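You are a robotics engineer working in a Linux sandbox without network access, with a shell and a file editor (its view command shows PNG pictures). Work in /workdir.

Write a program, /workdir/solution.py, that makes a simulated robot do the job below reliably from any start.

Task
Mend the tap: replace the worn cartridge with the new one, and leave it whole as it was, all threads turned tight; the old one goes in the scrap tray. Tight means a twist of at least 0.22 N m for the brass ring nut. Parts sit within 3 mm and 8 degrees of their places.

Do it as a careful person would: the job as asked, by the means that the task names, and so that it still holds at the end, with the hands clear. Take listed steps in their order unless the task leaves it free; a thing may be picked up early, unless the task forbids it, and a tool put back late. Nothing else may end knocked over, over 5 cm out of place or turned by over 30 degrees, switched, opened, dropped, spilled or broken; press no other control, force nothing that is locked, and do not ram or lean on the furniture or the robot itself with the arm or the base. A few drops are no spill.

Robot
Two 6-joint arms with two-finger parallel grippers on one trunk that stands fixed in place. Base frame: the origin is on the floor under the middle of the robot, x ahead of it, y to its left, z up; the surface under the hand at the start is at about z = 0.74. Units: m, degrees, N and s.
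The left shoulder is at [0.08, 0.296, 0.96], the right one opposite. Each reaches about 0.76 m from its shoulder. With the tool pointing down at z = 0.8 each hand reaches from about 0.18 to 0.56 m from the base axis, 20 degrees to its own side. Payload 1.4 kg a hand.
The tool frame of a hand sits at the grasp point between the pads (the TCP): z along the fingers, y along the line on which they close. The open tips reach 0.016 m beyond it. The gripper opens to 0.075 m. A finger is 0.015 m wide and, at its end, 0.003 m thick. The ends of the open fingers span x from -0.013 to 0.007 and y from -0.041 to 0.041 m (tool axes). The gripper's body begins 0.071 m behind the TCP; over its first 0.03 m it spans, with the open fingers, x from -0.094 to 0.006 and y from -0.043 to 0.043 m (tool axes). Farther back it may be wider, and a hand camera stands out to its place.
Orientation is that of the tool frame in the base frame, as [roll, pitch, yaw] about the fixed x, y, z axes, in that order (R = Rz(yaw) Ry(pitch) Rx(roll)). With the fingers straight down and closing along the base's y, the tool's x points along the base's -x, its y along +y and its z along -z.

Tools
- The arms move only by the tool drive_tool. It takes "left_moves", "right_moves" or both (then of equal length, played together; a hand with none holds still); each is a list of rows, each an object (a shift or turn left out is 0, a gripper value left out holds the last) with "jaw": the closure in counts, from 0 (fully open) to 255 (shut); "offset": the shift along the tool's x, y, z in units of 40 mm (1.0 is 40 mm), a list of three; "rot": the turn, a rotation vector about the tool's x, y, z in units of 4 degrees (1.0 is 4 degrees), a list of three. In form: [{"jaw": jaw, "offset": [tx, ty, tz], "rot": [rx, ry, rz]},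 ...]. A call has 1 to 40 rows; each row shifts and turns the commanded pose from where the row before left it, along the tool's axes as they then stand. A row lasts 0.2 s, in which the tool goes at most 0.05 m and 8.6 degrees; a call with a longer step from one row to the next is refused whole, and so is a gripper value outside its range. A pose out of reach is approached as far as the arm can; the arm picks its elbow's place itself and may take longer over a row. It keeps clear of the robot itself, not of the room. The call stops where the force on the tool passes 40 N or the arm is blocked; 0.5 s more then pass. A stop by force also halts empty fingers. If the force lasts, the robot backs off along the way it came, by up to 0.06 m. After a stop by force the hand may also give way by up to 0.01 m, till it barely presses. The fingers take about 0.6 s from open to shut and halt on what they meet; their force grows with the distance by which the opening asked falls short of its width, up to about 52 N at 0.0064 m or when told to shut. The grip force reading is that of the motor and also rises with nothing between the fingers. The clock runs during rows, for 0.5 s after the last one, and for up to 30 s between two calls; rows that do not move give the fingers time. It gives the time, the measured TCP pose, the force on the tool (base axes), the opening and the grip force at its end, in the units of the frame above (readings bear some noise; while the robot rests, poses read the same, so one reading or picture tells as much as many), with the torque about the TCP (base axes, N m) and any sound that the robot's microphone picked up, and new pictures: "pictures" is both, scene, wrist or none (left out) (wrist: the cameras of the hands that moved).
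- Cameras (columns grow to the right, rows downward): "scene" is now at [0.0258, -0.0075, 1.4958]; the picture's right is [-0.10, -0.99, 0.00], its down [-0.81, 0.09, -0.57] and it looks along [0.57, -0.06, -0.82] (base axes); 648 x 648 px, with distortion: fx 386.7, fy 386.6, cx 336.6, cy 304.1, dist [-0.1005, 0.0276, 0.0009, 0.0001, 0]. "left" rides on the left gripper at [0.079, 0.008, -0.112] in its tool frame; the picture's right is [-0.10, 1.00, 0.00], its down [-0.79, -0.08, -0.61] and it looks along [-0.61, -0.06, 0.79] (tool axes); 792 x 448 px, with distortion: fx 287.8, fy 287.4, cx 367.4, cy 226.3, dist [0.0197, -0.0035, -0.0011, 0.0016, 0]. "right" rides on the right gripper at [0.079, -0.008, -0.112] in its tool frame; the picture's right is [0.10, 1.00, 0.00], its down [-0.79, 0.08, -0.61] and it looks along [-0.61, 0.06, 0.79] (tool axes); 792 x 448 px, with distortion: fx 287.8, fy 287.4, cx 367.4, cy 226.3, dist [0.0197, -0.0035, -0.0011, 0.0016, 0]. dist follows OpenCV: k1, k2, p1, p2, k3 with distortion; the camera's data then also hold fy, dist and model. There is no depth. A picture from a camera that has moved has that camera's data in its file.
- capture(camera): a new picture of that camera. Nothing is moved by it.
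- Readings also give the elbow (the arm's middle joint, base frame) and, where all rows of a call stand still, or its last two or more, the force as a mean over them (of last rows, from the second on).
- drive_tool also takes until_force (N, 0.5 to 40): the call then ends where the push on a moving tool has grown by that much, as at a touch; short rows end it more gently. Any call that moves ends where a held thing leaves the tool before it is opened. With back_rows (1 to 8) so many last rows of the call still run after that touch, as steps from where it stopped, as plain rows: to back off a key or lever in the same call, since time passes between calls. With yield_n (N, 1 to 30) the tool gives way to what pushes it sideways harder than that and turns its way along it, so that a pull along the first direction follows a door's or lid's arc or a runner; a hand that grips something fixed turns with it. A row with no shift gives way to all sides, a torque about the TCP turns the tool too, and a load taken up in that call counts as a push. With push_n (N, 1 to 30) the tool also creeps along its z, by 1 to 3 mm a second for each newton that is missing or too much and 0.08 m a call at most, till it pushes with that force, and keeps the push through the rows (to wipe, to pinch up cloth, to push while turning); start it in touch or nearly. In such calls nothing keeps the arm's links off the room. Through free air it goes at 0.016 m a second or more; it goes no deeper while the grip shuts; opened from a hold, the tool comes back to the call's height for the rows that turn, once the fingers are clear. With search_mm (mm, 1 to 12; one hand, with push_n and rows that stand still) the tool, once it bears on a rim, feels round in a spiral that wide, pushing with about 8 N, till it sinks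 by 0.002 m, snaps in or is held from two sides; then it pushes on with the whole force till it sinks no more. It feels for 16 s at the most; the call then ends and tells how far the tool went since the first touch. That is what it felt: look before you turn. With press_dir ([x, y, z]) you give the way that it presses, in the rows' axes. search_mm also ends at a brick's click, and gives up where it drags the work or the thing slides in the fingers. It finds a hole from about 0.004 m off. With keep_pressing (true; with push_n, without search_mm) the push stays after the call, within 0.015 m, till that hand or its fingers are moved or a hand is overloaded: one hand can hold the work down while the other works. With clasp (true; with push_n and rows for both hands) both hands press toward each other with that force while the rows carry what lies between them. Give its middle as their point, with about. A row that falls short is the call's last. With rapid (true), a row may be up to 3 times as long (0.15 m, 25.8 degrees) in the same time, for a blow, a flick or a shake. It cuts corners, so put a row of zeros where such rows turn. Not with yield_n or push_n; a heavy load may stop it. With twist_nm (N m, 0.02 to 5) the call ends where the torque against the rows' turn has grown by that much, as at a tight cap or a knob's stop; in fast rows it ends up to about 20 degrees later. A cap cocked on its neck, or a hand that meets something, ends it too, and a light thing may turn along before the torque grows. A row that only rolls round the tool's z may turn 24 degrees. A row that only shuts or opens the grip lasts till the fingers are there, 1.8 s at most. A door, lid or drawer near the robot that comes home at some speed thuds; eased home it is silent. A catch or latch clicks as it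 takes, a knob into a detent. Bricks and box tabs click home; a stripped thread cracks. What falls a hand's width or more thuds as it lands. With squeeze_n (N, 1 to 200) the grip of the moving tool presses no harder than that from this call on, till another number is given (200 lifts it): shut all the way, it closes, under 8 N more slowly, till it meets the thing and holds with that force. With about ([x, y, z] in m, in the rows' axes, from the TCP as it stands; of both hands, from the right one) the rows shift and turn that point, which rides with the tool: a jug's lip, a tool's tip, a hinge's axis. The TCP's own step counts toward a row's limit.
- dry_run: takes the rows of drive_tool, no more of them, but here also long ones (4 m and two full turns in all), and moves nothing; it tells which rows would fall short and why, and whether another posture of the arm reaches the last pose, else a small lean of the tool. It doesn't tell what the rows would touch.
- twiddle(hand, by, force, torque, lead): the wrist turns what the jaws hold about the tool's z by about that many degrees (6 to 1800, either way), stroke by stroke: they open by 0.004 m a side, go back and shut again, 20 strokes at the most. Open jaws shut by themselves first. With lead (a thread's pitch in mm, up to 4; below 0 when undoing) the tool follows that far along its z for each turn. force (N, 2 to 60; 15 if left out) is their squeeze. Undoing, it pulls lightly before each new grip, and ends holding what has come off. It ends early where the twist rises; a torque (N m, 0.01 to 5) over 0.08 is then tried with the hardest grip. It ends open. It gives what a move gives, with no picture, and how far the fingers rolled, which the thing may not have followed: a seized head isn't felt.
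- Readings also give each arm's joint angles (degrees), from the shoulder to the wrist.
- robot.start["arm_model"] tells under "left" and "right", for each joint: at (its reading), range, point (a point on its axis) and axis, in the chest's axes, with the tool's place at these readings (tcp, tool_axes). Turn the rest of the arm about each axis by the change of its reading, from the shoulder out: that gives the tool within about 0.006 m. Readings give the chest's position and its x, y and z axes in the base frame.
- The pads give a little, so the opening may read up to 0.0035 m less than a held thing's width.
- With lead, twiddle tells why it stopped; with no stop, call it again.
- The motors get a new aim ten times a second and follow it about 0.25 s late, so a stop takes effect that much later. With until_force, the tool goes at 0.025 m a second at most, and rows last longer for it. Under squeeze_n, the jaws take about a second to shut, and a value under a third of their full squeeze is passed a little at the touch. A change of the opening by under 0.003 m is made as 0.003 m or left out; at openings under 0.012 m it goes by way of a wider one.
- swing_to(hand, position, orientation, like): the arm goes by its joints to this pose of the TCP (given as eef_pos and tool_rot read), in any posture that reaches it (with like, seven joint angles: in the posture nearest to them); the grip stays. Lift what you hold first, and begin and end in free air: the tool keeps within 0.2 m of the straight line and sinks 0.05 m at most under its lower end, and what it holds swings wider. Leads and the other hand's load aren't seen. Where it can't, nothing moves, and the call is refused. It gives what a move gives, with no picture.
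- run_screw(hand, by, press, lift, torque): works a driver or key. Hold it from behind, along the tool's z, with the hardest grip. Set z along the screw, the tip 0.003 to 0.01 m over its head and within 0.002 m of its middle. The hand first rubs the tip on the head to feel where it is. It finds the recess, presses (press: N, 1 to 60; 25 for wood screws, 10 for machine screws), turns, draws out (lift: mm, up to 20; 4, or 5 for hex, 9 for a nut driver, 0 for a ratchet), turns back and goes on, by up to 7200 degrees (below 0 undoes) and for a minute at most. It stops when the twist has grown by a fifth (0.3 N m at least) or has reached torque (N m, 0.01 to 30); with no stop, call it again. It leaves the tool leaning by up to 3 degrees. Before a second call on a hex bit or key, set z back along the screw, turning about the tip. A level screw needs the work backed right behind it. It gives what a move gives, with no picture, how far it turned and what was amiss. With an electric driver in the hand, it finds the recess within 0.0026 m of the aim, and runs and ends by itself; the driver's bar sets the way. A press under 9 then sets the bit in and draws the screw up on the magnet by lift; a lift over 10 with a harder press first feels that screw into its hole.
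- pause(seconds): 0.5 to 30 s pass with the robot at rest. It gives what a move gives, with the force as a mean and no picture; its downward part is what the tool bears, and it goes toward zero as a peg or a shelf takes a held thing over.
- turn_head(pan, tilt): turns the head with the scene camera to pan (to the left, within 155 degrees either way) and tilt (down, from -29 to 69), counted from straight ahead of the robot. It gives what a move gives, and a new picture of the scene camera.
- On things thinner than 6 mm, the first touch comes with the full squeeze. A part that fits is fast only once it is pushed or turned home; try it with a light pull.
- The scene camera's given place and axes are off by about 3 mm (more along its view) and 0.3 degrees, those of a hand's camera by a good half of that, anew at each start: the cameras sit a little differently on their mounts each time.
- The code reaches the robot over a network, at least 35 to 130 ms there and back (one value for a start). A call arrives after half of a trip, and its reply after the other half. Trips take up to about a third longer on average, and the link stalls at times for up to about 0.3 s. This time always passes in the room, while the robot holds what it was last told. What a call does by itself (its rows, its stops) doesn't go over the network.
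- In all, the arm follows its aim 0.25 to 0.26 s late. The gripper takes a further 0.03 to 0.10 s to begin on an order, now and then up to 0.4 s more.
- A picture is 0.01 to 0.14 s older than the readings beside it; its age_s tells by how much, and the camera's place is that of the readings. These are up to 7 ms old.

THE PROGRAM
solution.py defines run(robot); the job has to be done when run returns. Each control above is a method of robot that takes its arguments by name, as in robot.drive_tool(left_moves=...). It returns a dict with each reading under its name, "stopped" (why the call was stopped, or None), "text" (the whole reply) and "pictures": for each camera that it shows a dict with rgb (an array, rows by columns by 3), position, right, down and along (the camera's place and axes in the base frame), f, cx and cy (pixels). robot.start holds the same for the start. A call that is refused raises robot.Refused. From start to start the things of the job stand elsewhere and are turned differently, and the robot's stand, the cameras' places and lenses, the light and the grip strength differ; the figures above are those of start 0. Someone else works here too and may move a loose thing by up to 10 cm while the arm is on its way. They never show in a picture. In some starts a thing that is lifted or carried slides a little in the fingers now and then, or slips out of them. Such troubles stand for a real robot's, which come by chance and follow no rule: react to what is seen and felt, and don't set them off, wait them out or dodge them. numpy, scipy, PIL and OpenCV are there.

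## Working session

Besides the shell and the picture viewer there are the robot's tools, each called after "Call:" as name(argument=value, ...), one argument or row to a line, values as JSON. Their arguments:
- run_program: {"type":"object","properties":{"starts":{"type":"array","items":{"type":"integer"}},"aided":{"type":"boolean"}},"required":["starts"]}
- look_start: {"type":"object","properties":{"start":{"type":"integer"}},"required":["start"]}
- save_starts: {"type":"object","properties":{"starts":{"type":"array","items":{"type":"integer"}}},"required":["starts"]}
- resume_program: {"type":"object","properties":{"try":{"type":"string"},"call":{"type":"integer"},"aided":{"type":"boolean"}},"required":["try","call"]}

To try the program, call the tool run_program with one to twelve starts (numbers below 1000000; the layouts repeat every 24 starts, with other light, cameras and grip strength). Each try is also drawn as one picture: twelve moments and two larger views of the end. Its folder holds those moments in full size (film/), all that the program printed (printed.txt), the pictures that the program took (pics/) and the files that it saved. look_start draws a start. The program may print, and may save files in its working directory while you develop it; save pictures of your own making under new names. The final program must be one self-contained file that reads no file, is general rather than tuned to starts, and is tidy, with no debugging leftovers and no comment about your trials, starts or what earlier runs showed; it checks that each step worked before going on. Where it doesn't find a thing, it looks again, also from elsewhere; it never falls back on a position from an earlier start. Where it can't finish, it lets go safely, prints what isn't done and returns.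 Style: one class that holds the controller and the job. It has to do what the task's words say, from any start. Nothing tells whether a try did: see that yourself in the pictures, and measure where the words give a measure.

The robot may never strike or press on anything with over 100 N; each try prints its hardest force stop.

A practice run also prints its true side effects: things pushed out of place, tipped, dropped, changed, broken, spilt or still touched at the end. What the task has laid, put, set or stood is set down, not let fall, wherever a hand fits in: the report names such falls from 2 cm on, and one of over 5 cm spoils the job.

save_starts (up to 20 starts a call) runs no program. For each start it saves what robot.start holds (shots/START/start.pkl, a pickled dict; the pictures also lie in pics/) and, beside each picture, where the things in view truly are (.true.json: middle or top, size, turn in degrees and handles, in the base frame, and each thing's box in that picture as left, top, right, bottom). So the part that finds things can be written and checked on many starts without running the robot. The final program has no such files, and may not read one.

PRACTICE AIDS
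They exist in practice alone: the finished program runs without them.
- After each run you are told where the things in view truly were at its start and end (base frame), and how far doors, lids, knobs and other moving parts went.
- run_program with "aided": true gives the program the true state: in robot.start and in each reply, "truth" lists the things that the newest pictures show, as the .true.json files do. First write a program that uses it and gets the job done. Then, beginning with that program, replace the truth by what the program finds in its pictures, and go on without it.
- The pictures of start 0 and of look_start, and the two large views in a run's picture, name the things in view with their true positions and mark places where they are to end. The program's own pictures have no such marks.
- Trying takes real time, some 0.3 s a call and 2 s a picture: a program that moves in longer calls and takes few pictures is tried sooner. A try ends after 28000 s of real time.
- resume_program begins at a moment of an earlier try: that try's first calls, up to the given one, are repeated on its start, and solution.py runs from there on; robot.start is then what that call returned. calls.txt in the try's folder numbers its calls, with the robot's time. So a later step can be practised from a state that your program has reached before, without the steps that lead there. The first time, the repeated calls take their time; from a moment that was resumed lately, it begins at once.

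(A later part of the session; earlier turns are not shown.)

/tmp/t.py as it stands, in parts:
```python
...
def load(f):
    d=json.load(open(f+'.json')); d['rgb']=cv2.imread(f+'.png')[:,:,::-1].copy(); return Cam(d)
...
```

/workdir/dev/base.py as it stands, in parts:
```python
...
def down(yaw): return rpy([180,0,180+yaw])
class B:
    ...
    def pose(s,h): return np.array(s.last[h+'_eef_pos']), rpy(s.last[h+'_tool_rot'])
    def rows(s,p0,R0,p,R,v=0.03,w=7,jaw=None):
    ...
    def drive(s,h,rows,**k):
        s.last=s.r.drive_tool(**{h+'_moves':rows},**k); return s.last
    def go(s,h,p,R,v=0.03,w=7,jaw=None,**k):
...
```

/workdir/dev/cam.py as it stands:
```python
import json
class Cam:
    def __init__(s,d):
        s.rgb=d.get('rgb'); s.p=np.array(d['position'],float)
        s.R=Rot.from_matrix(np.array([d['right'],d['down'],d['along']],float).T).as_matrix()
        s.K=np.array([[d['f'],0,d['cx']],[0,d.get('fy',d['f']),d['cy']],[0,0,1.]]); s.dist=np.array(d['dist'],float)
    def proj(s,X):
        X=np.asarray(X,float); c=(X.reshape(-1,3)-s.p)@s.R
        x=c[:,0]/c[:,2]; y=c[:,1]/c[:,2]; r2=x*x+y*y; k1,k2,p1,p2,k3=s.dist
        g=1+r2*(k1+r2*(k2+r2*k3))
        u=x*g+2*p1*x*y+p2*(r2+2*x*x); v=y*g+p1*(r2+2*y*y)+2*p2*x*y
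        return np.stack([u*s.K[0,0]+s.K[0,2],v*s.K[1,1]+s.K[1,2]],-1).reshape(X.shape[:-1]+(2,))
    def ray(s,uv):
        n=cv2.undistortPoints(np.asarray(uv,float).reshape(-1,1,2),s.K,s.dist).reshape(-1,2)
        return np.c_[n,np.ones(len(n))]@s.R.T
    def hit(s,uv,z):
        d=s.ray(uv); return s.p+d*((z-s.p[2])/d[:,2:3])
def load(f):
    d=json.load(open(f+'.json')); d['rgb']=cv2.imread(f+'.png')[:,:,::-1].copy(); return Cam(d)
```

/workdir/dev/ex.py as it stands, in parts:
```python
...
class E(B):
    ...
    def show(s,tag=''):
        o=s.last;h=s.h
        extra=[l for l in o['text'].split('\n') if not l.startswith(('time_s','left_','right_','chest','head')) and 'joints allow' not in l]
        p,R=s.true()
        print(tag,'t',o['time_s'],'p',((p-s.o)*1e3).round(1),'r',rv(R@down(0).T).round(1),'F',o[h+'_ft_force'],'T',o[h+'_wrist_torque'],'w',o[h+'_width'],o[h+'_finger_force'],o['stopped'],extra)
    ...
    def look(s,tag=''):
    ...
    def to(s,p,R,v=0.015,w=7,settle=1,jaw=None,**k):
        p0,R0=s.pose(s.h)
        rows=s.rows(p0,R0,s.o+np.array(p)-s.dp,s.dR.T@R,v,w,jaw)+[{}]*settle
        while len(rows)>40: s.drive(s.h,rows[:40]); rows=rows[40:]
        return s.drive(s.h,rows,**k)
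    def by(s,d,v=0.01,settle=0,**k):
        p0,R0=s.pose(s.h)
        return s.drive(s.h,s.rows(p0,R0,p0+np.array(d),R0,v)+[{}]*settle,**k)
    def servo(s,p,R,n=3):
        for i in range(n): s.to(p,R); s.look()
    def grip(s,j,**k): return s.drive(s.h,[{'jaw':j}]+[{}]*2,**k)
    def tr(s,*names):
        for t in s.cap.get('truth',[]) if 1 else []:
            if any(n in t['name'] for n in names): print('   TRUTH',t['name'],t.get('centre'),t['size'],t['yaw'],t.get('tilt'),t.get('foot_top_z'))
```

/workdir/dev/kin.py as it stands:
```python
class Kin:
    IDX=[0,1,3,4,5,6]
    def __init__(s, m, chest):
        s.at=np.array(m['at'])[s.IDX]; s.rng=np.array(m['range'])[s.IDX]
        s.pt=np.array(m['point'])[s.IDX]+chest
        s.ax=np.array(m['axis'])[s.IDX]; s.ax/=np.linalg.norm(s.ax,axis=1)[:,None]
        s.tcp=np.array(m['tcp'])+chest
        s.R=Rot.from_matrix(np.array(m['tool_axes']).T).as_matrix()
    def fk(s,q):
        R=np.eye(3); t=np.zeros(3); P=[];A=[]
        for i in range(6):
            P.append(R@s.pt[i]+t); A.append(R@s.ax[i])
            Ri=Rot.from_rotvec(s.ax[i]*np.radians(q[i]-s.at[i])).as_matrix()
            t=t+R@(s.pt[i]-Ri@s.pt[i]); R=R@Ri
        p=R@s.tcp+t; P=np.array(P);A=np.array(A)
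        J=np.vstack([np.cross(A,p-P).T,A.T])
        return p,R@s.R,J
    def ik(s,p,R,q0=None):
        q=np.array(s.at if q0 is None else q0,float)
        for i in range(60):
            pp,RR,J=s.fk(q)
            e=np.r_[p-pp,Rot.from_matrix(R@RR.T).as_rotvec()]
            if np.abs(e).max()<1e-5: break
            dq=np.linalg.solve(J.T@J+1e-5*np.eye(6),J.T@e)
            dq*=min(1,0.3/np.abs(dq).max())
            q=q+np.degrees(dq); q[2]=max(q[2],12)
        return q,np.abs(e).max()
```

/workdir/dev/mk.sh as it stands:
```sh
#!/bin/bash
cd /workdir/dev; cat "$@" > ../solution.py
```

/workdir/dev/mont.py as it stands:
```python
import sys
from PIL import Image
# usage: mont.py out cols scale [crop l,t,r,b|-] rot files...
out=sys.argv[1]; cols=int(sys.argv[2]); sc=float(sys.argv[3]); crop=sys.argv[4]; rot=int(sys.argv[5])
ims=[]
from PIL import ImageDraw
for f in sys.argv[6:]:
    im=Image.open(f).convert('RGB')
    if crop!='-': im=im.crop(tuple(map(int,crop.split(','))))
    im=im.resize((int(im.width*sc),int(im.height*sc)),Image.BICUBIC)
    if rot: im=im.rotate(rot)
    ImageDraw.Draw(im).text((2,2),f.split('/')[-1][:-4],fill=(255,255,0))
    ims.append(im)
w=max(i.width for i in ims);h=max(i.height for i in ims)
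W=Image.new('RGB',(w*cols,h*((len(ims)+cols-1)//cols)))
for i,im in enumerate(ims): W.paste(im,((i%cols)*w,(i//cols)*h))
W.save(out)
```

```bash
cd /workdir; cut -c1-170 runs/004_start4/printed.txt | sed 's/None \[\]//; s/w 0.07.*//' | head -60; ls runs/004_start4/pics | grep png | tail -8
```

```text
  look  true [-64.2 -45.2 197.8] [ 1.2 -2.7 -1.4] corr [  0.6 -48.6  -3.4] [ 0.9 -3.  -1.1] n 103 3 rms 0.12 q [6.6, 32.3, 71.9, 76.1, 90.3, 6.3]
  look  true [-56.2  -9.5 176.3] [  0.4  -0.1 -69.9] corr [ -0.3 -53.6  -2.3] [ 1.3 -3.5 -1.4] n 93 3 rms 0.16 q [6.2, 30.9, 79.3, 72.9, 88.6, -62.3]
  look  true [  0.4   2.4 183. ] [ -0.1  -0.3 -79.8] corr [  2.  -51.8  -1.4] [ 0.9 -2.9 -1.4] n 104 3 rms 0.16 q [4.6, 42.4, 59.2, 81.1, 88.6, -73.9]
  look  true [  2.2   1.9 179.2] [  0.2  -0.6 -79.8] corr [  1.5 -51.   -1.3] [ 0.9 -2.8 -1.2] n 103 3 rms 0.16 q [4.7, 42.3, 60.1, 79.7, 88.6, -73.9]
  look  true [  0.9   1.8 174. ] [ -0.3   0.  -79.9] corr [  2.  -50.2  -1.6] [ 0.9 -2.7 -1.1] n 105 3 rms 0.17 q [4.8, 42.6, 60.8, 79.4, 88.6, -74.0]
ax0 1 t 10.5 p [  0.7   1.9 171.6] r [ -0.5   0.3 -79.9] F [-5.3, 0.8, -0.1] T [0.02, -0.04, 0.0] 
ax0 1 t 11.3 p [  1.6   1.8 169.8] r [ -0.7   0.6 -79.9] F [-5.4, 1.1, -2.3] T [0.04, -0.03, 0.02] 
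ax0 1 t 12.0 p [  4.    1.3 170.7] r [ -0.5   0.5 -79.9] F [-6.2, 0.8, -2.0] T [0.03, -0.04, 0.01] 
ax0 1 t 12.8 p [  6.7   2.2 170. ] r [ -0.5   0.5 -79.8] F [-9.6, 0.8, -1.9] T [0.03, 0.0, 0.06] 
ax0 -1 t 13.5 p [  6.6   1.5 169.8] r [ -0.5   0.3 -79.9] F [0.5, 0.2, 0.5] T [-0.02, -0.02, 0.03] 
ax0 -1 t 14.3 p [  4.6   1.4 168.1] r [ -0.8   0.7 -79.9] F [7.9, 0.0, 2.0] T [0.05, 0.07, -0.01] 
ax0 -1 t 15.1 p [  1.5   1.8 164.3] r [ -1.2   1.3 -79.9] F [8.4, -1.0, 1.5] T [0.03, 0.06, 0.04] 
ax0 -1 t 15.8 p [ -1.7   2.1 163.3] r [ -1.3   1.6 -79.9] F [6.6, -0.5, 0.8] T [0.05, 0.06, 0.01] 
ax0 -1 t 16.6 p [ -2.6   2.  162.9] r [ -1.2   1.5 -79.9] F [5.7, -0.3, 0.2] T [0.0, 0.03, 0.02] 
ax0 -1 t 17.3 p [ -5.    2.  162.2] r [ -1.3   1.6 -79.9] F [6.2, -0.3, 0.5] T [0.03, 0.03, 0.01] 
ax0 1 t 18.1 p [ -5.    2.5 162.5] r [ -1.3   1.6 -79.9] F [-6.7, 0.5, -2.0] T [0.01, -0.09, 0.03] 
ax0 1 t 18.8 p [ -2.1   1.7 165.9] r [ -1.   1. -80.] F [-5.1, 0.5, -1.3] T [0.01, -0.02, 0.0] 
  look  true [ -1.6   2.1 165.8] [ -1.1   1.  -80.1] corr [  2.5 -49.8  -1.7] [ 0.9 -2.7 -1.2] n 107 3 rms 0.18 q [4.9, 43.1, 61.9, 78.9, 88.6, -74.0]
ax1 1 t 19.7 p [ -1.5   3.2 165.9] r [ -1.1   1.  -80. ] F [-3.9, -0.2, -1.4] T [0.02, -0.01, 0.02] 
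ax1 1 t 20.4 p [ -1.4   4.3 166.2] r [ -1.1   1.  -80.1] F [-4.6, 1.6, -0.7] T [0.05, -0.05, 0.05] 
ax1 1 t 21.2 p [ -1.    4.7 165.8] r [ -1.    0.9 -80.3] F [-0.9, -1.1, -0.4] T [0.02, 0.01, 0.05] 
ax1 1 t 21.9 p [ -0.8   6.8 166.2] r [ -1.    0.9 -80.3] F [-1.1, -1.2, -0.6] T [0.03, -0.03, 0.01] 
ax1 -1 t 22.7 p [ -0.8   6.5 166.2] r [ -1.    0.9 -80.3] F [-2.3, -0.8, -1.0] T [0.03, -0.05, 0.03] 
ax1 -1 t 23.4 p [ -1.    5.4 166.3] r [ -1.    0.9 -80.4] F [-4.0, 0.7, -1.4] T [0.01, -0.02, -0.02] 
ax1 -1 t 24.2 p [ -1.    4.5 166.3] r [ -1.    0.9 -80.4] F [-4.0, 0.7, -2.3] T [0.06, 0.01, -0.04] 
ax1 -1 t 24.9 p [ -0.8   3.5 166.6] r [ -0.9   0.8 -80.3] F [-1.9, 0.4, 0.0] T [0.01, 0.03, -0.05] 
ax1 -1 t 25.7 p [ -1.    1.4 166.6] r [ -1.    0.9 -80.3] F [-3.6, 1.5, -1.0] T [0.0, -0.01, -0.05] 
ax1 -1 t 26.4 p [ -1.   -0.6 167.1] r [ -0.9   0.9 -80.4] F [-2.5, -0.2, -1.7] T [0.03, -0.01, -0.02] 
ax1 1 t 27.2 p [ -0.9  -0.2 167.6] r [ -0.9   0.8 -80.3] F [-3.6, 0.6, -1.2] T [0.05, -0.05, 0.01] 
ax1 1 t 27.9 p [ -0.7   0.6 167.4] r [ -0.9   0.8 -80.2] F [-4.1, 0.8, -0.5] T [0.01, -0.03, 0.0] 
  look  true [ -0.9  -0.4 167.2] [ -0.8   0.8 -80.3] corr [  2.3 -50.8  -1.9] [ 0.8 -2.7 -1.3] n 98 3 rms 0.18 q [5.1, 43.1, 61.5, 79.1, 88.6, -74.0]
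ax2 1 t 28.8 p [ -1.1  -1.1 168.7] r [ -0.8   0.8 -80.4] F [0.0, -0.6, -0.8] T [0.01, -0.03, 0.04] 
ax2 1 t 29.6 p [ -1.8  -0.3 169.3] r [ -1.    0.9 -80.3] F [-3.1, -0.4, -1.9] T [0.02, -0.01, 0.03] 
ax2 1 t 30.3 p [ -2.1   0.  170.8] r [ -1.1   1.  -80.3] F [-3.6, 0.0, -0.7] T [0.04, -0.06, -0.01] 
ax2 1 t 31.1 p [ -1.8  -0.3 173.7] r [ -1.    0.9 -80.3] F [-0.4, -0.4, -1.8] T [0.0, -0.08, 0.01] 
ax2 -1 t 31.8 p [ -1.5   0.  173.5] r [ -0.9   0.8 -80.3] F [-1.1, -0.1, -0.2] T [-0.02, 0.03, 0.01] 
ax2 -1 t 32.6 p [ -0.6   0.3 173.7] r [ -0.8   0.6 -80.2] F [4.1, -0.3, 1.7] T [0.02, 0.06, 0.04] 
ax2 -1 t 33.3 p [ -0.4  -0.6 170.5] r [ -0.8   0.7 -80.3] F [3.1, 0.6, 2.0] T [-0.02, 0.06, 0.03] 
ax2 -1 t 34.1 p [ -0.2  -0.7 169.9] r [ -0.8   0.6 -80.3] F [1.7, -0.5, 1.4] T [0.03, 0.02, 0.0] 
ax2 -1 t 34.9 p [ -0.3  -0.4 166.9] r [ -0.8   0.6 -80.3] F [5.1, -0.7, 2.6] T [0.02, 0.07, 0.01] 
ax2 -1 t 35.6 p [ -0.1  -0.8 165.1] r [ -0.7   0.5 -80.3] F [2.8, -0.5, 1.5] T [0.0, 0.03, -0.04] 
ax2 1 t 36.4 p [ -0.5   0.1 165.1] r [ -0.8   0.6 -80.3] F [2.4, 0.2, 0.0] T [0.01, 0.0, 0.01] 
ax2 1 t 37.1 p [ -1.3  -0.4 165.3] r [ -0.9   0.8 -80.3] F [-3.2, 1.6, -0.3] T [-0.03, -0.03, -0.01] 
  look  true [ -1.5  -0.5 165.3] [ -0.9   0.7 -80.3] corr [  2.1 -50.9  -1.9] [ 0.8 -2.9 -1.3] n 99 3 rms 0.19 q [5.1, 43.0, 62.0, 78.7, 88.6, -74.0]
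  look  true [ -1.3   1.  161.6] [ -0.3  -0.2 -89.2] corr [  0.1 -49.7  -1.7] [ 0.7 -3.3 -1. ] n 98 3 rms 0.19 q [5.2, 41.3, 65.8, 76.2, 88.7, -83.0]
  look  true [ -1.1   0.3 163.6] [ -0.3   0.2 -90.1] corr [  0.8 -50.1  -1.8] [ 0.7 -3.2 -1. ] n 97 3 rms 0.18 q [5.4, 41.1, 65.7, 76.6, 88.9, -83.7]
  look  true [  3.1  -0.7 142.4] [  1.1  -1.1 -90. ] corr [  0.6 -50.5  -1.2] [ 0.8 -3.2 -1. ] n 96 3 rms 0.18 q [5.4, 40.9, 70.9, 70.0, 89.0, -83.7]
  look  true [  1.    0.1 132.4] [  0.4  -0.5 -90.1] corr [  0.8 -50.1  -0.8] [ 0.7 -3.2 -1. ] n 93 3 rms 0.2 q [5.4, 41.6, 72.2, 68.8, 89.0, -83.8]
  look  true [ -0.8  -0.1 127.3] [ -0.    0.3 -90.3] corr [  0.9 -50.6  -1.5] [ 0.9 -3.2 -1.2] n 91 2 rms 0.17 q [5.4, 42.2, 72.2, 68.9, 89.0, -83.7]
grip t 44.7 p [ -0.4  -0.3 127.2] r [  0.1   0.3 -90.3] F [-3.8, 0.8, 0.2] T [-0.1, -0.14, -0.03] w 0.0409 52.7 
  look  true [  0.9  -1.2 126.9] [ -0.1   0.8 -90.2] corr [  2.2 -51.5  -1.8] [ 1.1 -2.8 -1.1] n 89 2 rms 0.19 q [5.4, 42.2, 72.1, 68.9, 89.0, -83.8]
   TRUTH tap lever [0.49, 0.268, 0.871] [0.107, 0.042, 0.033] -90.0 0 [0.854, 0.888]
pull t 46.0 p [  0.4  -0.9 127.1] r [ -0.3   1.  -90.2] F [-8.9, 0.7, -2.5] T [-0.02, -0.7, -0.08] w 0.0409 53.3 
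pull t 47.1 p [  0.2  -1.2 127.4] r [ -0.3   1.1 -90.2] F [-11.5, 1.9, -5.3] T [0.01, -0.72, -0.09] w 0.0409 52.9 
pull t 48.3 p [  0.3  -1.2 127.7] r [ -0.5   1.2 -90.2] F [-11.2, 1.3, -6.8] T [-0.01, -0.56, -0.11] w 0.0412 53.3 
pull t 49.5 p [  0.2  -1.  137.5] r [ -0.8   1.7 -90.2] F [-2.3, 1.7, -2.1] T [-0.01, -0.04, 0.01] w 0.0412 54.0 None ['heard: pop']
pull t 50.6 p [  0.1  -1.2 141.1] r [ -0.9   1.8 -90.2] F [-3.7, 0.5, -2.4] T [-0.01, -0.04, -0.04] w 0.0412 52.8 
pull t 51.8 p [ -1.5  -0.2 144.2] r [ -1.2   2.1 -90.1] F [-0.8, 0.6, -2.9] T [0.02, -0.05, 0.04] w 0.0412 53.5 
pull t 52.9 p [ -3.3  -0.6 147.3] r [ -1.6   2.7 -90.1] F [-2.2, -0.1, -3.8] T [0.0, -0.03, -0.02] w 0.0412 53.5 
pull t 54.1 p [ -3.7  -0.5 151.4] r [ -1.8   2.8 -90. ] F [-1.1, 1.4, -2.7] T [-0.01, -0.04, -0.03] w 0.0412 52.8 
060_left.png
062_left.png
064_left.png
066_left.png
069_left.png
082_left.png
084_left.png
086_left.png
```

```bash
cd /workdir; P=runs/004_start4/pics; python3 dev/mont.py /tmp/a.png 3 2 230,40,530,340 180 $P/069_left.png $P/082_left.png $P/084_left.png;  python3 dev/mont.py /tmp/b.png 1 1 - 180 $P/086_left.png
```

```text
(no output)
```

View /tmp/a.png

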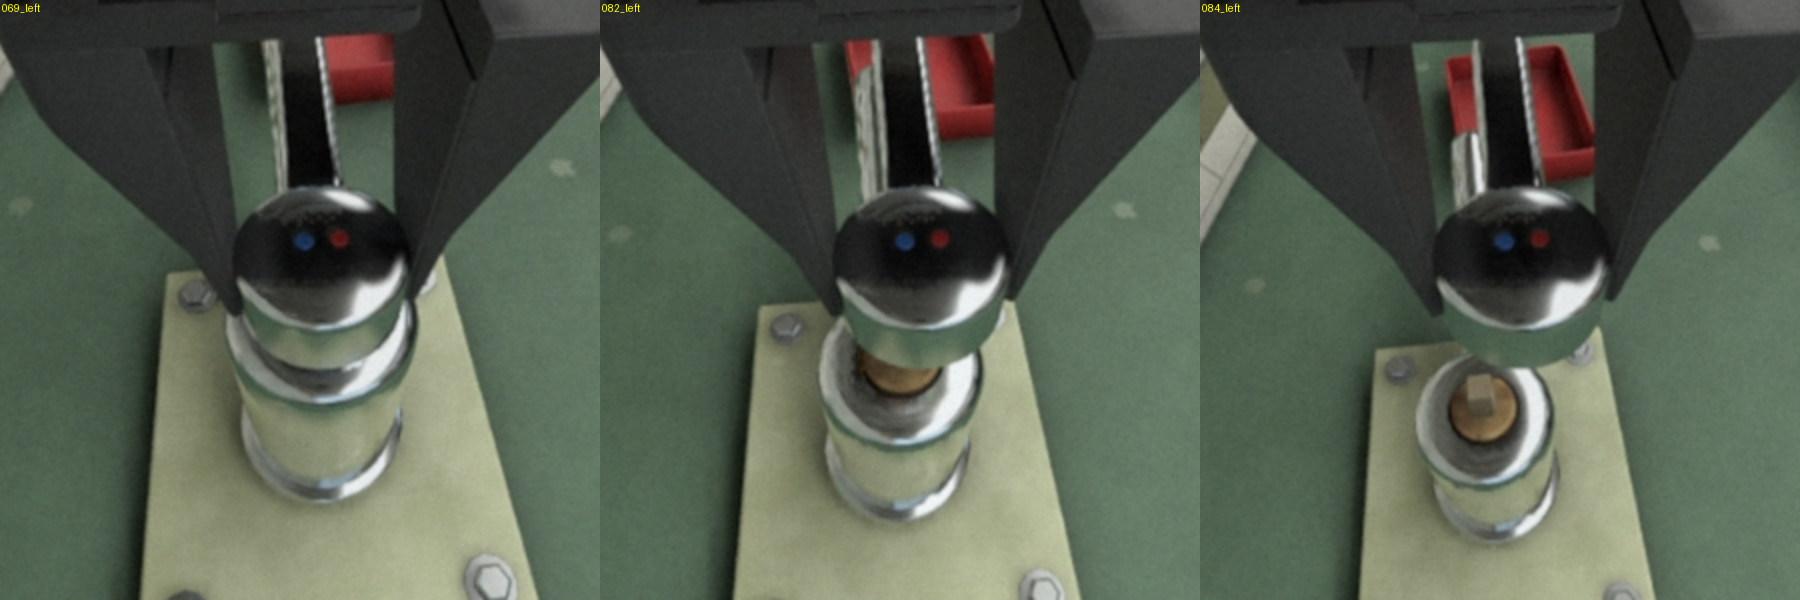

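```bash
cd /workdir/dev; cat >> ex.py <<'EOF'
    def park(s,x,y,ztcp,yaw):
        s.to([x,y,0.12],down(yaw)); s.look()
        s.to([x,y,ztcp+0.015],down(yaw)); s.look(); s.show('above')
        for i in range(6):
            s.by([0,0,-0.005],v=0.0025); s.show('down')
        s.grip(0); s.by([0,0,0.05]); s.look(); 
EOF
cat > e3.py <<'EOF'
def run(robot):
    b=E(robot,'left',[0.49,0.3,0.74],-90); b.look()
    b.park(-0.15,0.12,0.016,-40); b.tr('lever')
    b.to([-0.15,0.12,0.18],down(-40)); b.look()
    b.servo([-0.03,0,0.17],down(-40),1)
    b.servo([0,0,0.14],down(0),2)
    b.servo([0,0,0.097],down(0),3)
    b.grip(255); b.show('grip'); b.look(); b.tr('dome')
    for i in range(8):
        b.by([0,0,0.005],v=0.0025); b.show('pull')
    b.look(); b.tr('dome','nut')
EOF
./mk.sh base.py cam.py trk.py ex.py e3.py
```

```text
(no output)
```

Call:
resume_program(
  try="004_start4",
  call=76,
  aided=true,
)

```text
start 4: the program ran to its end; ended at 100 s after 39 calls; force stops 0; side effects: mt dome is still touched; picture: runs/005_start4/film.png
truly, at the start (base frame, m): new cartridge middle [0.472, -0.116, 0.773], turned 128.0 degrees; chrome dome middle [0.49, 0.3, 0.832], turned -90.0 degrees; tap lever middle [0.49, 0.268, 0.871], turned -90.0 degrees; scrap tray top [0.455, 0.033, 0.744], turned -86.0 degrees; 60 mm tile wedge middle [0.305, -0.31, 0.746], turned -99.0 degrees; scrap tray middle [0.455, 0.033, 0.755], turned -86.0 degrees
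truly, at the end (base frame, m): new cartridge middle [0.472, -0.116, 0.773], turned 128.0 degrees; brass ring nut middle [0.49, 0.3, 0.83], turned -90.0 degrees; chrome dome middle [0.489, 0.3, 0.866], turned -90.0 degrees; tap lever middle [0.373, 0.406, 0.757], turned -39.0 degrees; worn cartridge middle [0.489, 0.3, 0.838], turned -90.0 degrees; scrap tray top [0.455, 0.033, 0.744], turned -86.0 degrees; 60 mm tile wedge middle [0.305, -0.31, 0.746], turned -99.0 degrees; scrap tray middle [0.455, 0.033, 0.755], turned -86.0 degrees; leaflet middle [0.776, 0.103, 0.873], turned -101.0 degrees
 rms 0.1 q [-16.8, 16.9, 98.8, 68.2, 89.1, -55.2]
  look  true [-29.1  -3.6 185.6] [  0.4  -1.9 -39.6] corr [ 0.  -0.6 -3.2] [ 1.6 -3.4 -1.1] n 103 3 rms 0.15 q [3.3, 40.2, 62.1, 79.3, 88.1, -35.3]
  look  true [ -2.5  -5.8 140. ] [-0.6  0.1 -1.4] corr [-0.6 -0.8 -4.3] [ 1.2 -3.3 -1.5] n 102 3 rms 0.19 q [0.0, 54.2, 48.0, 81.2, 88.2, -0.1]
  look  true [  0.8  -1.3 138.1] [-0.4 -0.3 -0. ] corr [-0.8 -1.1 -4.6] [ 1.2 -3.4 -1.5] n 101 3 rms 0.21 q [-0.7, 55.0, 46.7, 81.4, 88.4, 0.7]
  look  true [  4.3  -0.9 103.3] [ 0.6 -0.2  0.5] corr [-0.1 -2.7 -4.1] [ 1.8 -3.1 -1.4] n 90 2 rms 0.2 q [-0.8, 56.1, 52.8, 74.0, 88.9, 1.1]
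  look  true [-1.5  0.7 90.4] [0.4 0.7 0.4] corr [ 0.2 -1.9 -4.7] [ 1.7 -3.1 -1.4] n 83 2 rms 0.19 q [-1.0, 55.8, 56.2, 71.7, 88.8, 0.8]
  look  true [-1.9  2.1 90.6] [0.5 0.7 0. ] corr [-0.  -1.6 -4.8] [ 1.8 -3.1 -1.4] n 83 2 rms 0.18 q [-1.0, 55.8, 56.2, 71.8, 88.6, 0.3]
grip t 91.0 p [-1.9 -0.4 90.6] r [-0.3  0.8  0.2] F [-1.2, -0.7, -0.5] T [0.06, 0.0, 0.02] w 0.0527 52.9 None []
  look  true [-1.6 -0.9 90.1] [-0.3  1.1  0.2] corr [ 0.3 -2.1 -5.3] [ 1.8 -2.8 -1.4] n 87 2 rms 0.14 q [-1.0, 55.8, 56.1, 71.9, 87.9, 0.4]
   TRUTH chrome dome [0.49, 0.3, 0.832] [0.054, 0.054, 0.034] -90.0 0 [0.815, 0.849]
pull t 92.2 p [-2.  -0.9 90.5] r [-0.3  1.2  0.2] F [-3.1, -0.8, -3.0] T [0.06, 0.05, -0.01] w 0.0527 53.2 None []
pull t 93.4 p [-2.1 -0.9 90.7] r [-0.3  1.3  0.2] F [-5.7, -1.1, -4.1] T [0.07, 0.02, 0.04] w 0.0527 53.0 None []
pull t 94.5 p [ -2.4  -0.7 100.1] r [-0.3  1.5  0.2] F [0.1, -0.5, -1.5] T [-0.05, 0.0, 0.06] w 0.0527 52.9 None ['heard: pop']
pull t 95.7 p [ -2.3  -0.4 104.6] r [-0.3  1.6  0.2] F [-0.3, -0.9, -1.0] T [-0.02, -0.04, 0.0] w 0.0527 53.0 None []
pull t 96.8 p [ -1.9  -0.3 110.9] r [-0.3  1.5  0.2] F [5.6, -0.7, -0.7] T [-0.03, -0.04, 0.03] w 0.0527 53.3 None []
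pull t 98.0 p [ -2.4  -0.5 113.9] r [-0.3  1.6  0.2] F [-1.7, -0.4, -2.1] T [0.02, -0.04, 0.02] w 0.0527 53.1 None []
pull t 99.1 p [ -2.4  -0.5 118.1] r [-0.4  1.7  0.2] F [0.5, 0.2, -2.9] T [0.02, -0.04, 0.07] w 0.0527 53.0 None []
pull t 100.3 p [ -3.2  -0.5 125.1] r [-0.4  1.8  0.2] F [0.0, -0.8, -2.1] T [-0.03, -0.03, -0.01] w 0.0527 52.5 None []
  look  true [ -3.1  -2.3 124.8] [0.3 1.8 0.2] corr [ 0.4 -3.9 -5.6] [ 2.5 -2.8 -1.4] n 93 2 rms 0.14 q [-1.1, 55.5, 49.0, 80.1, 87.8, 0.4]
   TRUTH brass ring nut [0.49, 0.3, 0.83] [0.047, 0.047, 0.027] -90.0 0 [0.816, 0.843]
   TRUTH chrome dome [0.489, 0.3, 0.866] [0.054, 0.054, 0.034] -90.0 1 [0.849, 0.884]
```

```bash
cd /workdir; head -12 runs/005_start4/printed.txt | cut -c1-150; cd dev; cat > e4.py <<'EOF'
def run(robot):
    b=E(robot,'left',[0.49,0.3,0.74],-90); b.look()
    b.to([-0.003,0,0.165],down(0)); b.look()
    b.to([-0.15,0.0,0.17],down(0)); b.look()
    b.park(-0.15,0.0,0.016,0); b.tr('dome')
    b.to([-0.15,0.0,0.18],down(0)); b.look()
    b.servo([-0.03,0,0.17],down(0),1)
    b.servo([0,0,0.15],down(0),1)
    b.servo([0,0,0.13],down(0),2)
    b.servo([0,0,0.098],down(0),3)
    b.grip(255); b.show('grip'); b.look(); b.tr('nut')
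    for i in range(6):
        b.last=robot.twiddle(hand='left',by=-180,force=40,lead=-1.5); b.show('twiddle')
        b.look(); b.tr('nut')
        if b.last['left_finger_force']>5: break
EOF
./mk.sh base.py cam.py trk.py ex.py e4.py; tail -1 ../runs/005_start4/calls.txt
```

```text
  look  true [-181.1   94.6  204.5] [  2.   -0.3 -90.4] corr [0.4 1.  0. ] [ 1.7 -2.7 -1.4] n 102 3 rms 0.15 q [-11.5, -2.1, 114.6, 68.7, 89.6, -100.5
  look  true [-159.1  116.5  125.7] [ -6.3  -3.1 -45.7] corr [0.4 1.  0. ] [ 1.7 -2.7 -1.4] n 13 0 rms 0.2 q [-17.0, 19.6, 109.3, 54.2, 89.5, -56.0]
  look  true [-134.2  130.7   37. ] [  3.   -3.1 -38.8] corr [0.4 1.  0. ] [ 1.7 -2.7 -1.4] n 17 0 rms 0.19 q [-16.9, 31.5, 114.8, 35.5, 89.2, -55.5]
above t 66.1 p [-141.6  124.3   34.8] r [  0.9  -1.  -40. ] F [0.6, -0.1, 0.1] T [0.03, 0.05, -0.04] w 0.0412 53.6 None []
down t 67.4 p [-141.9  124.    29.9] r [  0.8  -1.1 -39.9] F [-0.3, -0.5, 0.9] T [0.02, 0.05, -0.03] w 0.0412 52.9 None []
down t 68.5 p [-141.7  124.2   24.7] r [  0.8  -1.1 -39.9] F [0.6, -0.2, 1.8] T [0.01, 0.05, 0.01] w 0.0412 52.9 None []
down t 69.7 p [-142.4  124.3   19.5] r [  0.8  -1.1 -39.9] F [-0.1, 0.2, 0.7] T [0.05, 0.06, -0.01] w 0.0412 53.5 None []
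down t 70.8 p [-141.7  124.2   15.4] r [  0.8  -1.1 -39.9] F [-1.0, 0.3, 2.1] T [-0.05, 0.1, -0.04] w 0.0412 53.2 None []
down t 72.0 p [-141.7  124.4   15.2] r [  0.8  -1.1 -39.9] F [-2.8, -0.3, 7.2] T [-0.1, 0.12, -0.02] w 0.0412 53.0 None []
down t 73.1 p [-141.7  124.5   15. ] r [  0.8  -1.1 -39.9] F [-2.3, -1.4, 9.3] T [-0.11, 0.09, -0.07] w 0.0409 53.3 None []
  look  true [-147.9  129.6   41.3] [  0.8  -0.1 -39.8] corr [-0.5  4.4 -3.6] [ 1.6 -3.4 -1.6] n 31 0 rms 0.12 q [-17.2, 30.4, 114.0, 38.8, 90.0, -55.
   TRUTH tap lever [0.373, 0.406, 0.757] [0.107, 0.042, 0.033] -39.0 0 [0.74, 0.773]
115 100.3 s capture
```

Call:
resume_program(
  try="005_start4",
  call=115,
  aided=true,
)

```text
start 4: the program ran to its end; ended at 229 s after 40 calls; force stops 0; side effects: none; picture: runs/006_start4/film.png
truly, at the start (base frame, m): new cartridge middle [0.472, -0.116, 0.773], turned 128.0 degrees; chrome dome middle [0.49, 0.3, 0.832], turned -90.0 degrees; tap lever middle [0.49, 0.268, 0.871], turned -90.0 degrees; scrap tray top [0.455, 0.033, 0.744], turned -86.0 degrees; 60 mm tile wedge middle [0.305, -0.31, 0.746], turned -99.0 degrees; scrap tray middle [0.455, 0.033, 0.755], turned -86.0 degrees
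truly, at the end (base frame, m): new cartridge middle [0.472, -0.116, 0.773], turned 128.0 degrees; brass ring nut middle [0.49, 0.3, 0.83], turned 9.0 degrees; chrome dome middle [0.326, 0.296, 0.757], turned -89.0 degrees; tap lever middle [0.373, 0.406, 0.757], turned -39.0 degrees; worn cartridge middle [0.489, 0.3, 0.838], turned -90.0 degrees; scrap tray top [0.455, 0.033, 0.744], turned -86.0 degrees; 60 mm tile wedge middle [0.305, -0.31, 0.746], turned -99.0 degrees; scrap tray middle [0.455, 0.033, 0.755], turned -86.0 degrees; leaflet middle [0.776, 0.103, 0.873], turned -101.0 degrees
 corr [16.7  5.2  1.5] [ 1.5 -3.1 -1.1] n 42 0 rms 0.2 q [0.3, 21.4, 127.7, 29.8, 90.6, 3.1]
   TRUTH chrome dome [0.326, 0.296, 0.757] [0.054, 0.054, 0.034] -89.0 0 [0.74, 0.774]
  look  true [-164.3   -6.1  172.3] [ 0.3  0.1 -0. ] corr [ 1.7 -0.6 -4.8] [ 1.8 -3.  -1.2] n 86 3 rms 0.12 q [0.0, 12.4, 105.9, 64.8, 88.4, 1.1]
  look  true [-32.6  -3.1 179.4] [-0.5 -1.4 -0.3] corr [-0.3 -1.  -4.5] [ 1.6 -3.4 -1.3] n 105 3 rms 0.13 q [-0.6, 42.4, 59.7, 79.9, 87.9, 0.3]
  look  true [  0.3  -2.2 151.2] [-0.3 -0.3 -0.4] corr [-1.1 -2.1 -4.6] [ 1.7 -3.4 -1.4] n 109 4 rms 0.18 q [-0.8, 55.4, 43.1, 84.6, 88.0, 0.1]
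  look  true [  3.1  -0.  134.1] [-0.6 -0.4 -0.3] corr [-0.8 -1.3 -4.2] [ 1.3 -3.4 -1.4] n 107 3 rms 0.22 q [-0.9, 55.7, 46.4, 80.9, 88.1, 0.2]
  look  true [ -0.    1.1 129.2] [-0.2  0.3 -0.1] corr [-0.6 -1.3 -4.4] [ 1.3 -3.4 -1.4] n 101 3 rms 0.19 q [-0.9, 55.6, 47.9, 80.3, 88.5, 0.4]
  look  true [ 1.2  0.4 99. ] [0.1 0.1 0.1] corr [-0.1 -1.9 -4.1] [ 1.5 -3.2 -1.5] n 91 2 rms 0.19 q [-0.9, 55.9, 54.2, 73.3, 88.5, 0.5]
  look  true [-0.2  0.8 96.9] [0.  0.3 0. ] corr [-0.4 -0.9 -4.3] [ 1.5 -3.3 -1.4] n 90 2 rms 0.18 q [-0.8, 55.8, 54.8, 72.9, 88.5, 0.6]
  look  true [-2.1 -0.2 91.1] [0.  0.6 0.3] corr [ 0.1 -0.5 -4.4] [ 1.5 -3.3 -1.2] n 86 2 rms 0.2 q [-0.7, 55.8, 56.2, 71.9, 88.6, 0.8]
grip t 132.8 p [-2.1 -0.7 91.3] r [-0.2  0.6  0.4] F [-0.5, 0.0, -0.4] T [-0.17, -0.06, 0.03] w 0.0465 53.0 None []
  look  true [-1.5 -1.7 90.8] [0.4 1.  0.5] corr [ 0.7 -1.5 -4.9] [ 2.  -2.8 -1.2] n 91 2 rms 0.15 q [-0.7, 55.8, 56.2, 71.9, 88.4, 0.9]
   TRUTH brass ring nut [0.49, 0.3, 0.83] [0.047, 0.047, 0.027] -90.0 0 [0.816, 0.843]
twiddle t 202.4 p [-0.7  3.1 70.2] r [  1.2  -0.5 122.8] F [-0.7, 0.0, 0.0] T [0.01, 0.01, 0.0] w 0.075 0.0 None ['fingers rolled: -103.0', 'strokes: 5']
  look  true [-1.5  4.6 72.7] [  1.6  -0.2 122.6] corr [-0.1 -0.  -2.4] [ 2.  -2.4 -1.4] n 65 2 rms 0.21 q [-6.2, 40.6, 87.7, 55.3, 89.2, 117.8]
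   TRUTH brass ring nut [0.49, 0.3, 0.83] [0.047, 0.047, 0.027] 9.0 0 [0.817, 0.843]
twiddle t 229.2 p [-4.7  8.4 68.7] r [  2.1  -0.6 122.3] F [-7.7, -2.1, 0.5] T [0.3, -0.89, 0.0] w 0.0527 36.8 the arm has no room for the strokes ['fingers rolled: -3.0', 'strokes: 3', 'stopped: the arm has no room for the strokes']
  look  true [-4.1  7.9 68.8] [  1.9  -0.9 122. ] corr [ 0.5 -0.5 -2.3] [ 2.1 -2.7 -1.6] n 62 2 rms 0.22 q [-6.5, 40.6, 88.7, 54.5, 89.7, 117.1]
   TRUTH brass ring nut [0.49, 0.3, 0.83] [0.047, 0.047, 0.027] 9.0 0 [0.817, 0.843]
```

```bash
cd /workdir; P=runs/006_start4/pics; ls $P | grep png | tr '\n' ' '; cat runs/006_start4/calls.txt | tail -42 | tr '\n' ';' | sed 's/drive_tool/d/g; s/capture/c/g'; F=($(ls $P/*left.png)); n=${#F[@]}; python3 dev/mont.py /tmp/a.png 3 2 230,40,530,340 180 ${F[$((n-14))]} ${F[$((n-11))]} ${F[$((n-10))]} ${F[$((n-9))]} ${F[$((n-7))]} ${F[$((n-3))]}
```

```text
134_left.png 135_left.png 137_left.png 140_left.png 142_left.png 144_left.png 155_left.png 157_left.png 160_left.png 162_left.png 164_left.png 166_left.png 168_left.png 170_left.png 173_left.png 175_left.png 178_left.png 181_left.png 114 100.3 s d;115 100.3 s c;116 100.4 s c;117 101.8 s d;118 101.9 s c;119 104.7 s d;120 104.7 s c;121 106.5 s d;122 106.5 s c;123 108.6 s d;124 108.6 s c;125 109.8 s d;126 111.0 s d;127 112.1 s d;128 113.3 s d;129 114.4 s d;130 115.6 s d;131 116.9 s d;132 118.7 s d;133 118.7 s c;134 121.3 s d;135 121.4 s c;136 124.0 s d;137 124.0 s c;138 125.5 s d;139 125.5 s c;140 126.7 s d;141 126.8 s c;142 127.8 s d;143 127.8 s c;144 129.3 s d;145 129.3 s c;146 130.3 s d;147 130.3 s c;148 131.4 s d;149 131.4 s c;150 132.8 s d;151 132.9 s c;152 202.4 s twiddle;153 202.4 s c;154 229.2 s twiddle;155 229.2 s c;
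```

View /tmp/a.png

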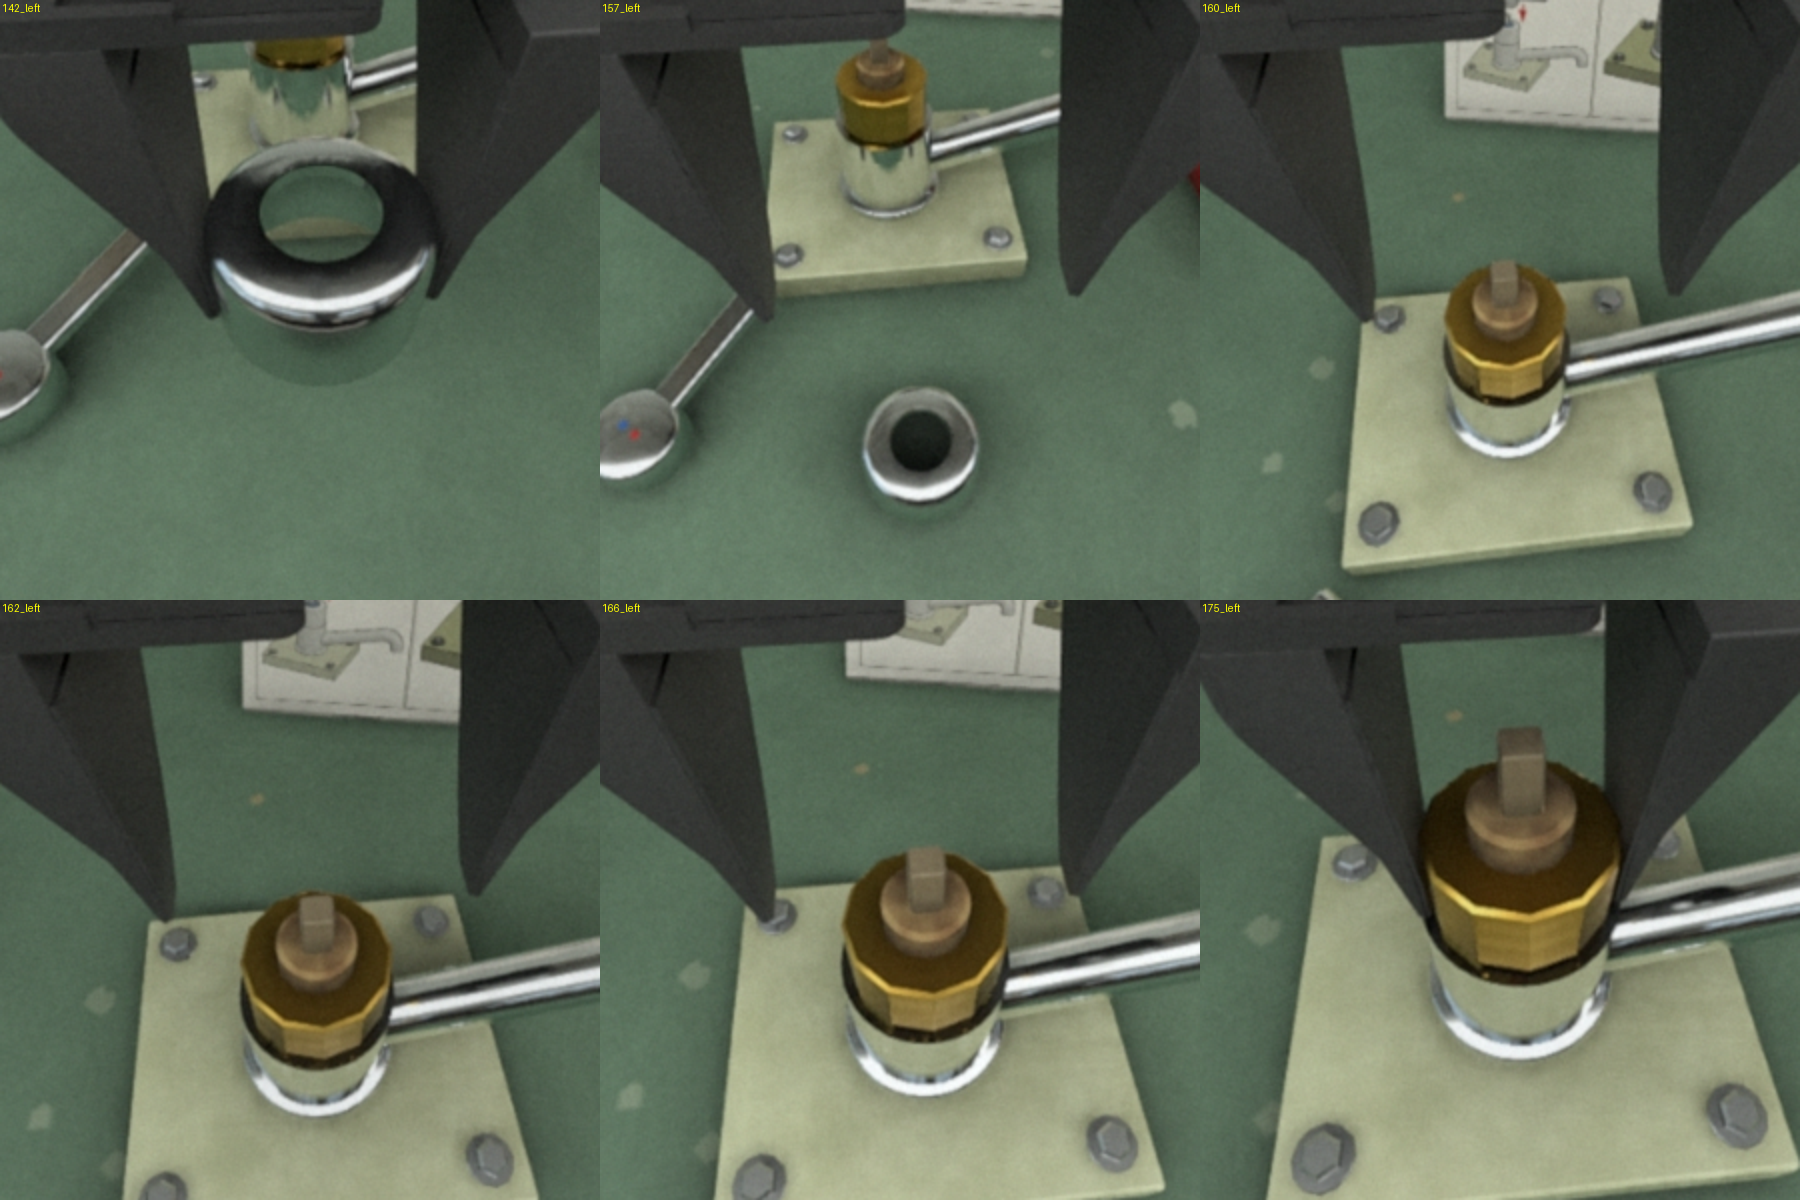

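```bash
cd /workdir/dev; cat > e5.py <<'EOF'
def run(robot):
    b=B(robot); h='left'; k=Kin(robot.start['arm_model'][h],np.array(robot.start['chest position']))
    cp,cR=b.pose(h); log=[]
    def cmd(p,R,v=0.02,settle=0):
        nonlocal cp,cR
        o=b.drive(h,b.rows(cp,cR,p,R,v)+[{}]*settle); cp,cR=p,R
        q=np.array(o[h+'_joint angles'])[Kin.IDX]
        qm,_=k.ik(*b.pose(h),q); qc,_=k.ik(cp,cR,q)
        log.append((qc,qm,q,np.r_[o[h+'_ft_force'],o[h+'_wrist_torque']],o['time_s']))
        return qc
    for P in ([0.36,0.3,0.93],):
        q0=cmd(np.array(P),down(0),settle=2)
    for P in ([0.36,0.3,0.85],[0.36,0.5,0.85],[0.44,0.52,0.85]):
        q0=cmd(np.array(P),down(0),settle=2)
        if P[1]==0.3: continue
        q=q0.copy()
        for sg,n in ((1,10),(-1,20),(1,20),(-1,10)):
            for i in range(n):
                q=q+sg*np.array([0.12,0.15,0.15,0.2,0.3,0.3])
                cmd(*k.fk(q)[:2])
    pickle.dump(log,open('log.pkl','wb'))
EOF
./mk.sh base.py kin.py e5.py
```

```text
(no output)
```

Call:
run_program(
  starts=[3,4,5],
  aided=true,
)

```text
start 3: the program ran to its end; ended at 107 s after 124 calls; force stops 0; side effects: none; picture: runs/007_start3/film.png
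truly, at the start (base frame, m): new cartridge middle [0.574, -0.128, 0.773], turned 159.0 degrees; chrome dome middle [0.49, 0.25, 0.832], turned -90.0 degrees; tap lever middle [0.49, 0.218, 0.871], turned -90.0 degrees; scrap tray top [0.412, -0.284, 0.744], turned -91.0 degrees; scrap tray middle [0.412, -0.284, 0.755], turned -91.0 degrees; 60 mm tile wedge middle [0.305, -0.36, 0.746], turned -99.0 degrees; leaflet middle [0.752, -0.056, 0.873], turned -100.0 degrees
truly, at the end (base frame, m): new cartridge middle [0.574, -0.128, 0.773], turned 159.0 degrees; chrome dome middle [0.49, 0.25, 0.832], turned -90.0 degrees; tap lever middle [0.49, 0.218, 0.871], turned -90.0 degrees; scrap tray top [0.412, -0.284, 0.744], turned -91.0 degrees; scrap tray middle [0.412, -0.284, 0.755], turned -91.0 degrees; 60 mm tile wedge middle [0.305, -0.36, 0.746], turned -99.0 degrees; leaflet middle [0.752, -0.056, 0.873], turned -100.0 degrees

start 4: the program ran to its end; ended at 101 s after 124 calls; force stops 0; side effects: none; picture: runs/007_start4/film.png
truly, at the start (base frame, m): new cartridge middle [0.472, -0.116, 0.773], turned 128.0 degrees; chrome dome middle [0.49, 0.3, 0.832], turned -90.0 degrees; tap lever middle [0.49, 0.268, 0.871], turned -90.0 degrees; scrap tray top [0.455, 0.033, 0.744], turned -86.0 degrees; 60 mm tile wedge middle [0.305, -0.31, 0.746], turned -99.0 degrees; scrap tray middle [0.455, 0.033, 0.755], turned -86.0 degrees
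truly, at the end (base frame, m): new cartridge middle [0.472, -0.116, 0.773], turned 128.0 degrees; chrome dome middle [0.49, 0.3, 0.832], turned -90.0 degrees; tap lever middle [0.49, 0.268, 0.871], turned -90.0 degrees; scrap tray top [0.455, 0.033, 0.744], turned -86.0 degrees; 60 mm tile wedge middle [0.305, -0.31, 0.746], turned -99.0 degrees; scrap tray middle [0.455, 0.033, 0.755], turned -86.0 degrees

start 5: the program ran to its end; ended at 106 s after 124 calls; force stops 0; side effects: none; picture: runs/007_start5/film.png
truly, at the start (base frame, m): new cartridge middle [0.607, 0.148, 0.773], turned 115.0 degrees; chrome dome middle [0.49, 0.25, 0.832], turned -90.0 degrees; tap lever middle [0.49, 0.218, 0.871], turned -90.0 degrees; scrap tray top [0.56, -0.244, 0.744], turned -123.0 degrees; 60 mm tile wedge middle [0.305, -0.36, 0.746], turned -99.0 degrees; scrap tray middle [0.56, -0.244, 0.755], turned -123.0 degrees
truly, at the end (base frame, m): new cartridge middle [0.607, 0.148, 0.773], turned 115.0 degrees; chrome dome middle [0.49, 0.25, 0.832], turned -90.0 degrees; tap lever middle [0.49, 0.218, 0.871], turned -90.0 degrees; scrap tray top [0.56, -0.244, 0.744], turned -123.0 degrees; 60 mm tile wedge middle [0.305, -0.36, 0.746], turned -99.0 degrees; scrap tray middle [0.56, -0.244, 0.755], turned -123.0 degrees
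```

```bash
cd /workdir; cat > dev/plot.py <<'EOF'
import cv2,numpy as np
def plot(series,w=600,h=220,title=''):
    im=np.full((h,w,3),255,np.uint8); lo=min(np.min(s) for s in series); hi=max(np.max(s) for s in series)+1e-9
    Y=lambda v:(h-12-(np.asarray(v)-lo)/(hi-lo)*(h-30))
    if lo<0<hi: cv2.line(im,(0,int(Y(0))),(w,int(Y(0))),(200,200,200))
    for s,c in zip(series,[(255,0,0),(0,0,255),(0,150,0),(0,0,0),(200,0,200),(0,160,200)]):
        cv2.polylines(im,[np.c_[np.linspace(5,w-5,len(s)),Y(s)].astype(np.int32)],False,c,1,cv2.LINE_AA)
    cv2.putText(im,f'{title} [{lo:.2f},{hi:.2f}]',(5,13),0,0.45,(0,0,0)); cv2.rectangle(im,(0,0),(w-1,h-1),(0,0,0)); return im
EOF
cd dev; python3 - <<'EOF'
import pickle,numpy as np,cv2
from plot import plot
L=[pickle.load(open(f'/workdir/runs/007_start{s}/log.pkl','rb')) for s in (3,4,5)]
ims=[]
for j in range(6):
    ims.append(plot([np.array([l[1][j]-l[0][j] for l in lg]) for lg in L],title=f'J{j+1} meas-cmd'))
cv2.imwrite('/tmp/a.png',np.vstack([np.hstack(ims[:3]),np.hstack(ims[3:])]))
EOF
```

```text
(no output)
```

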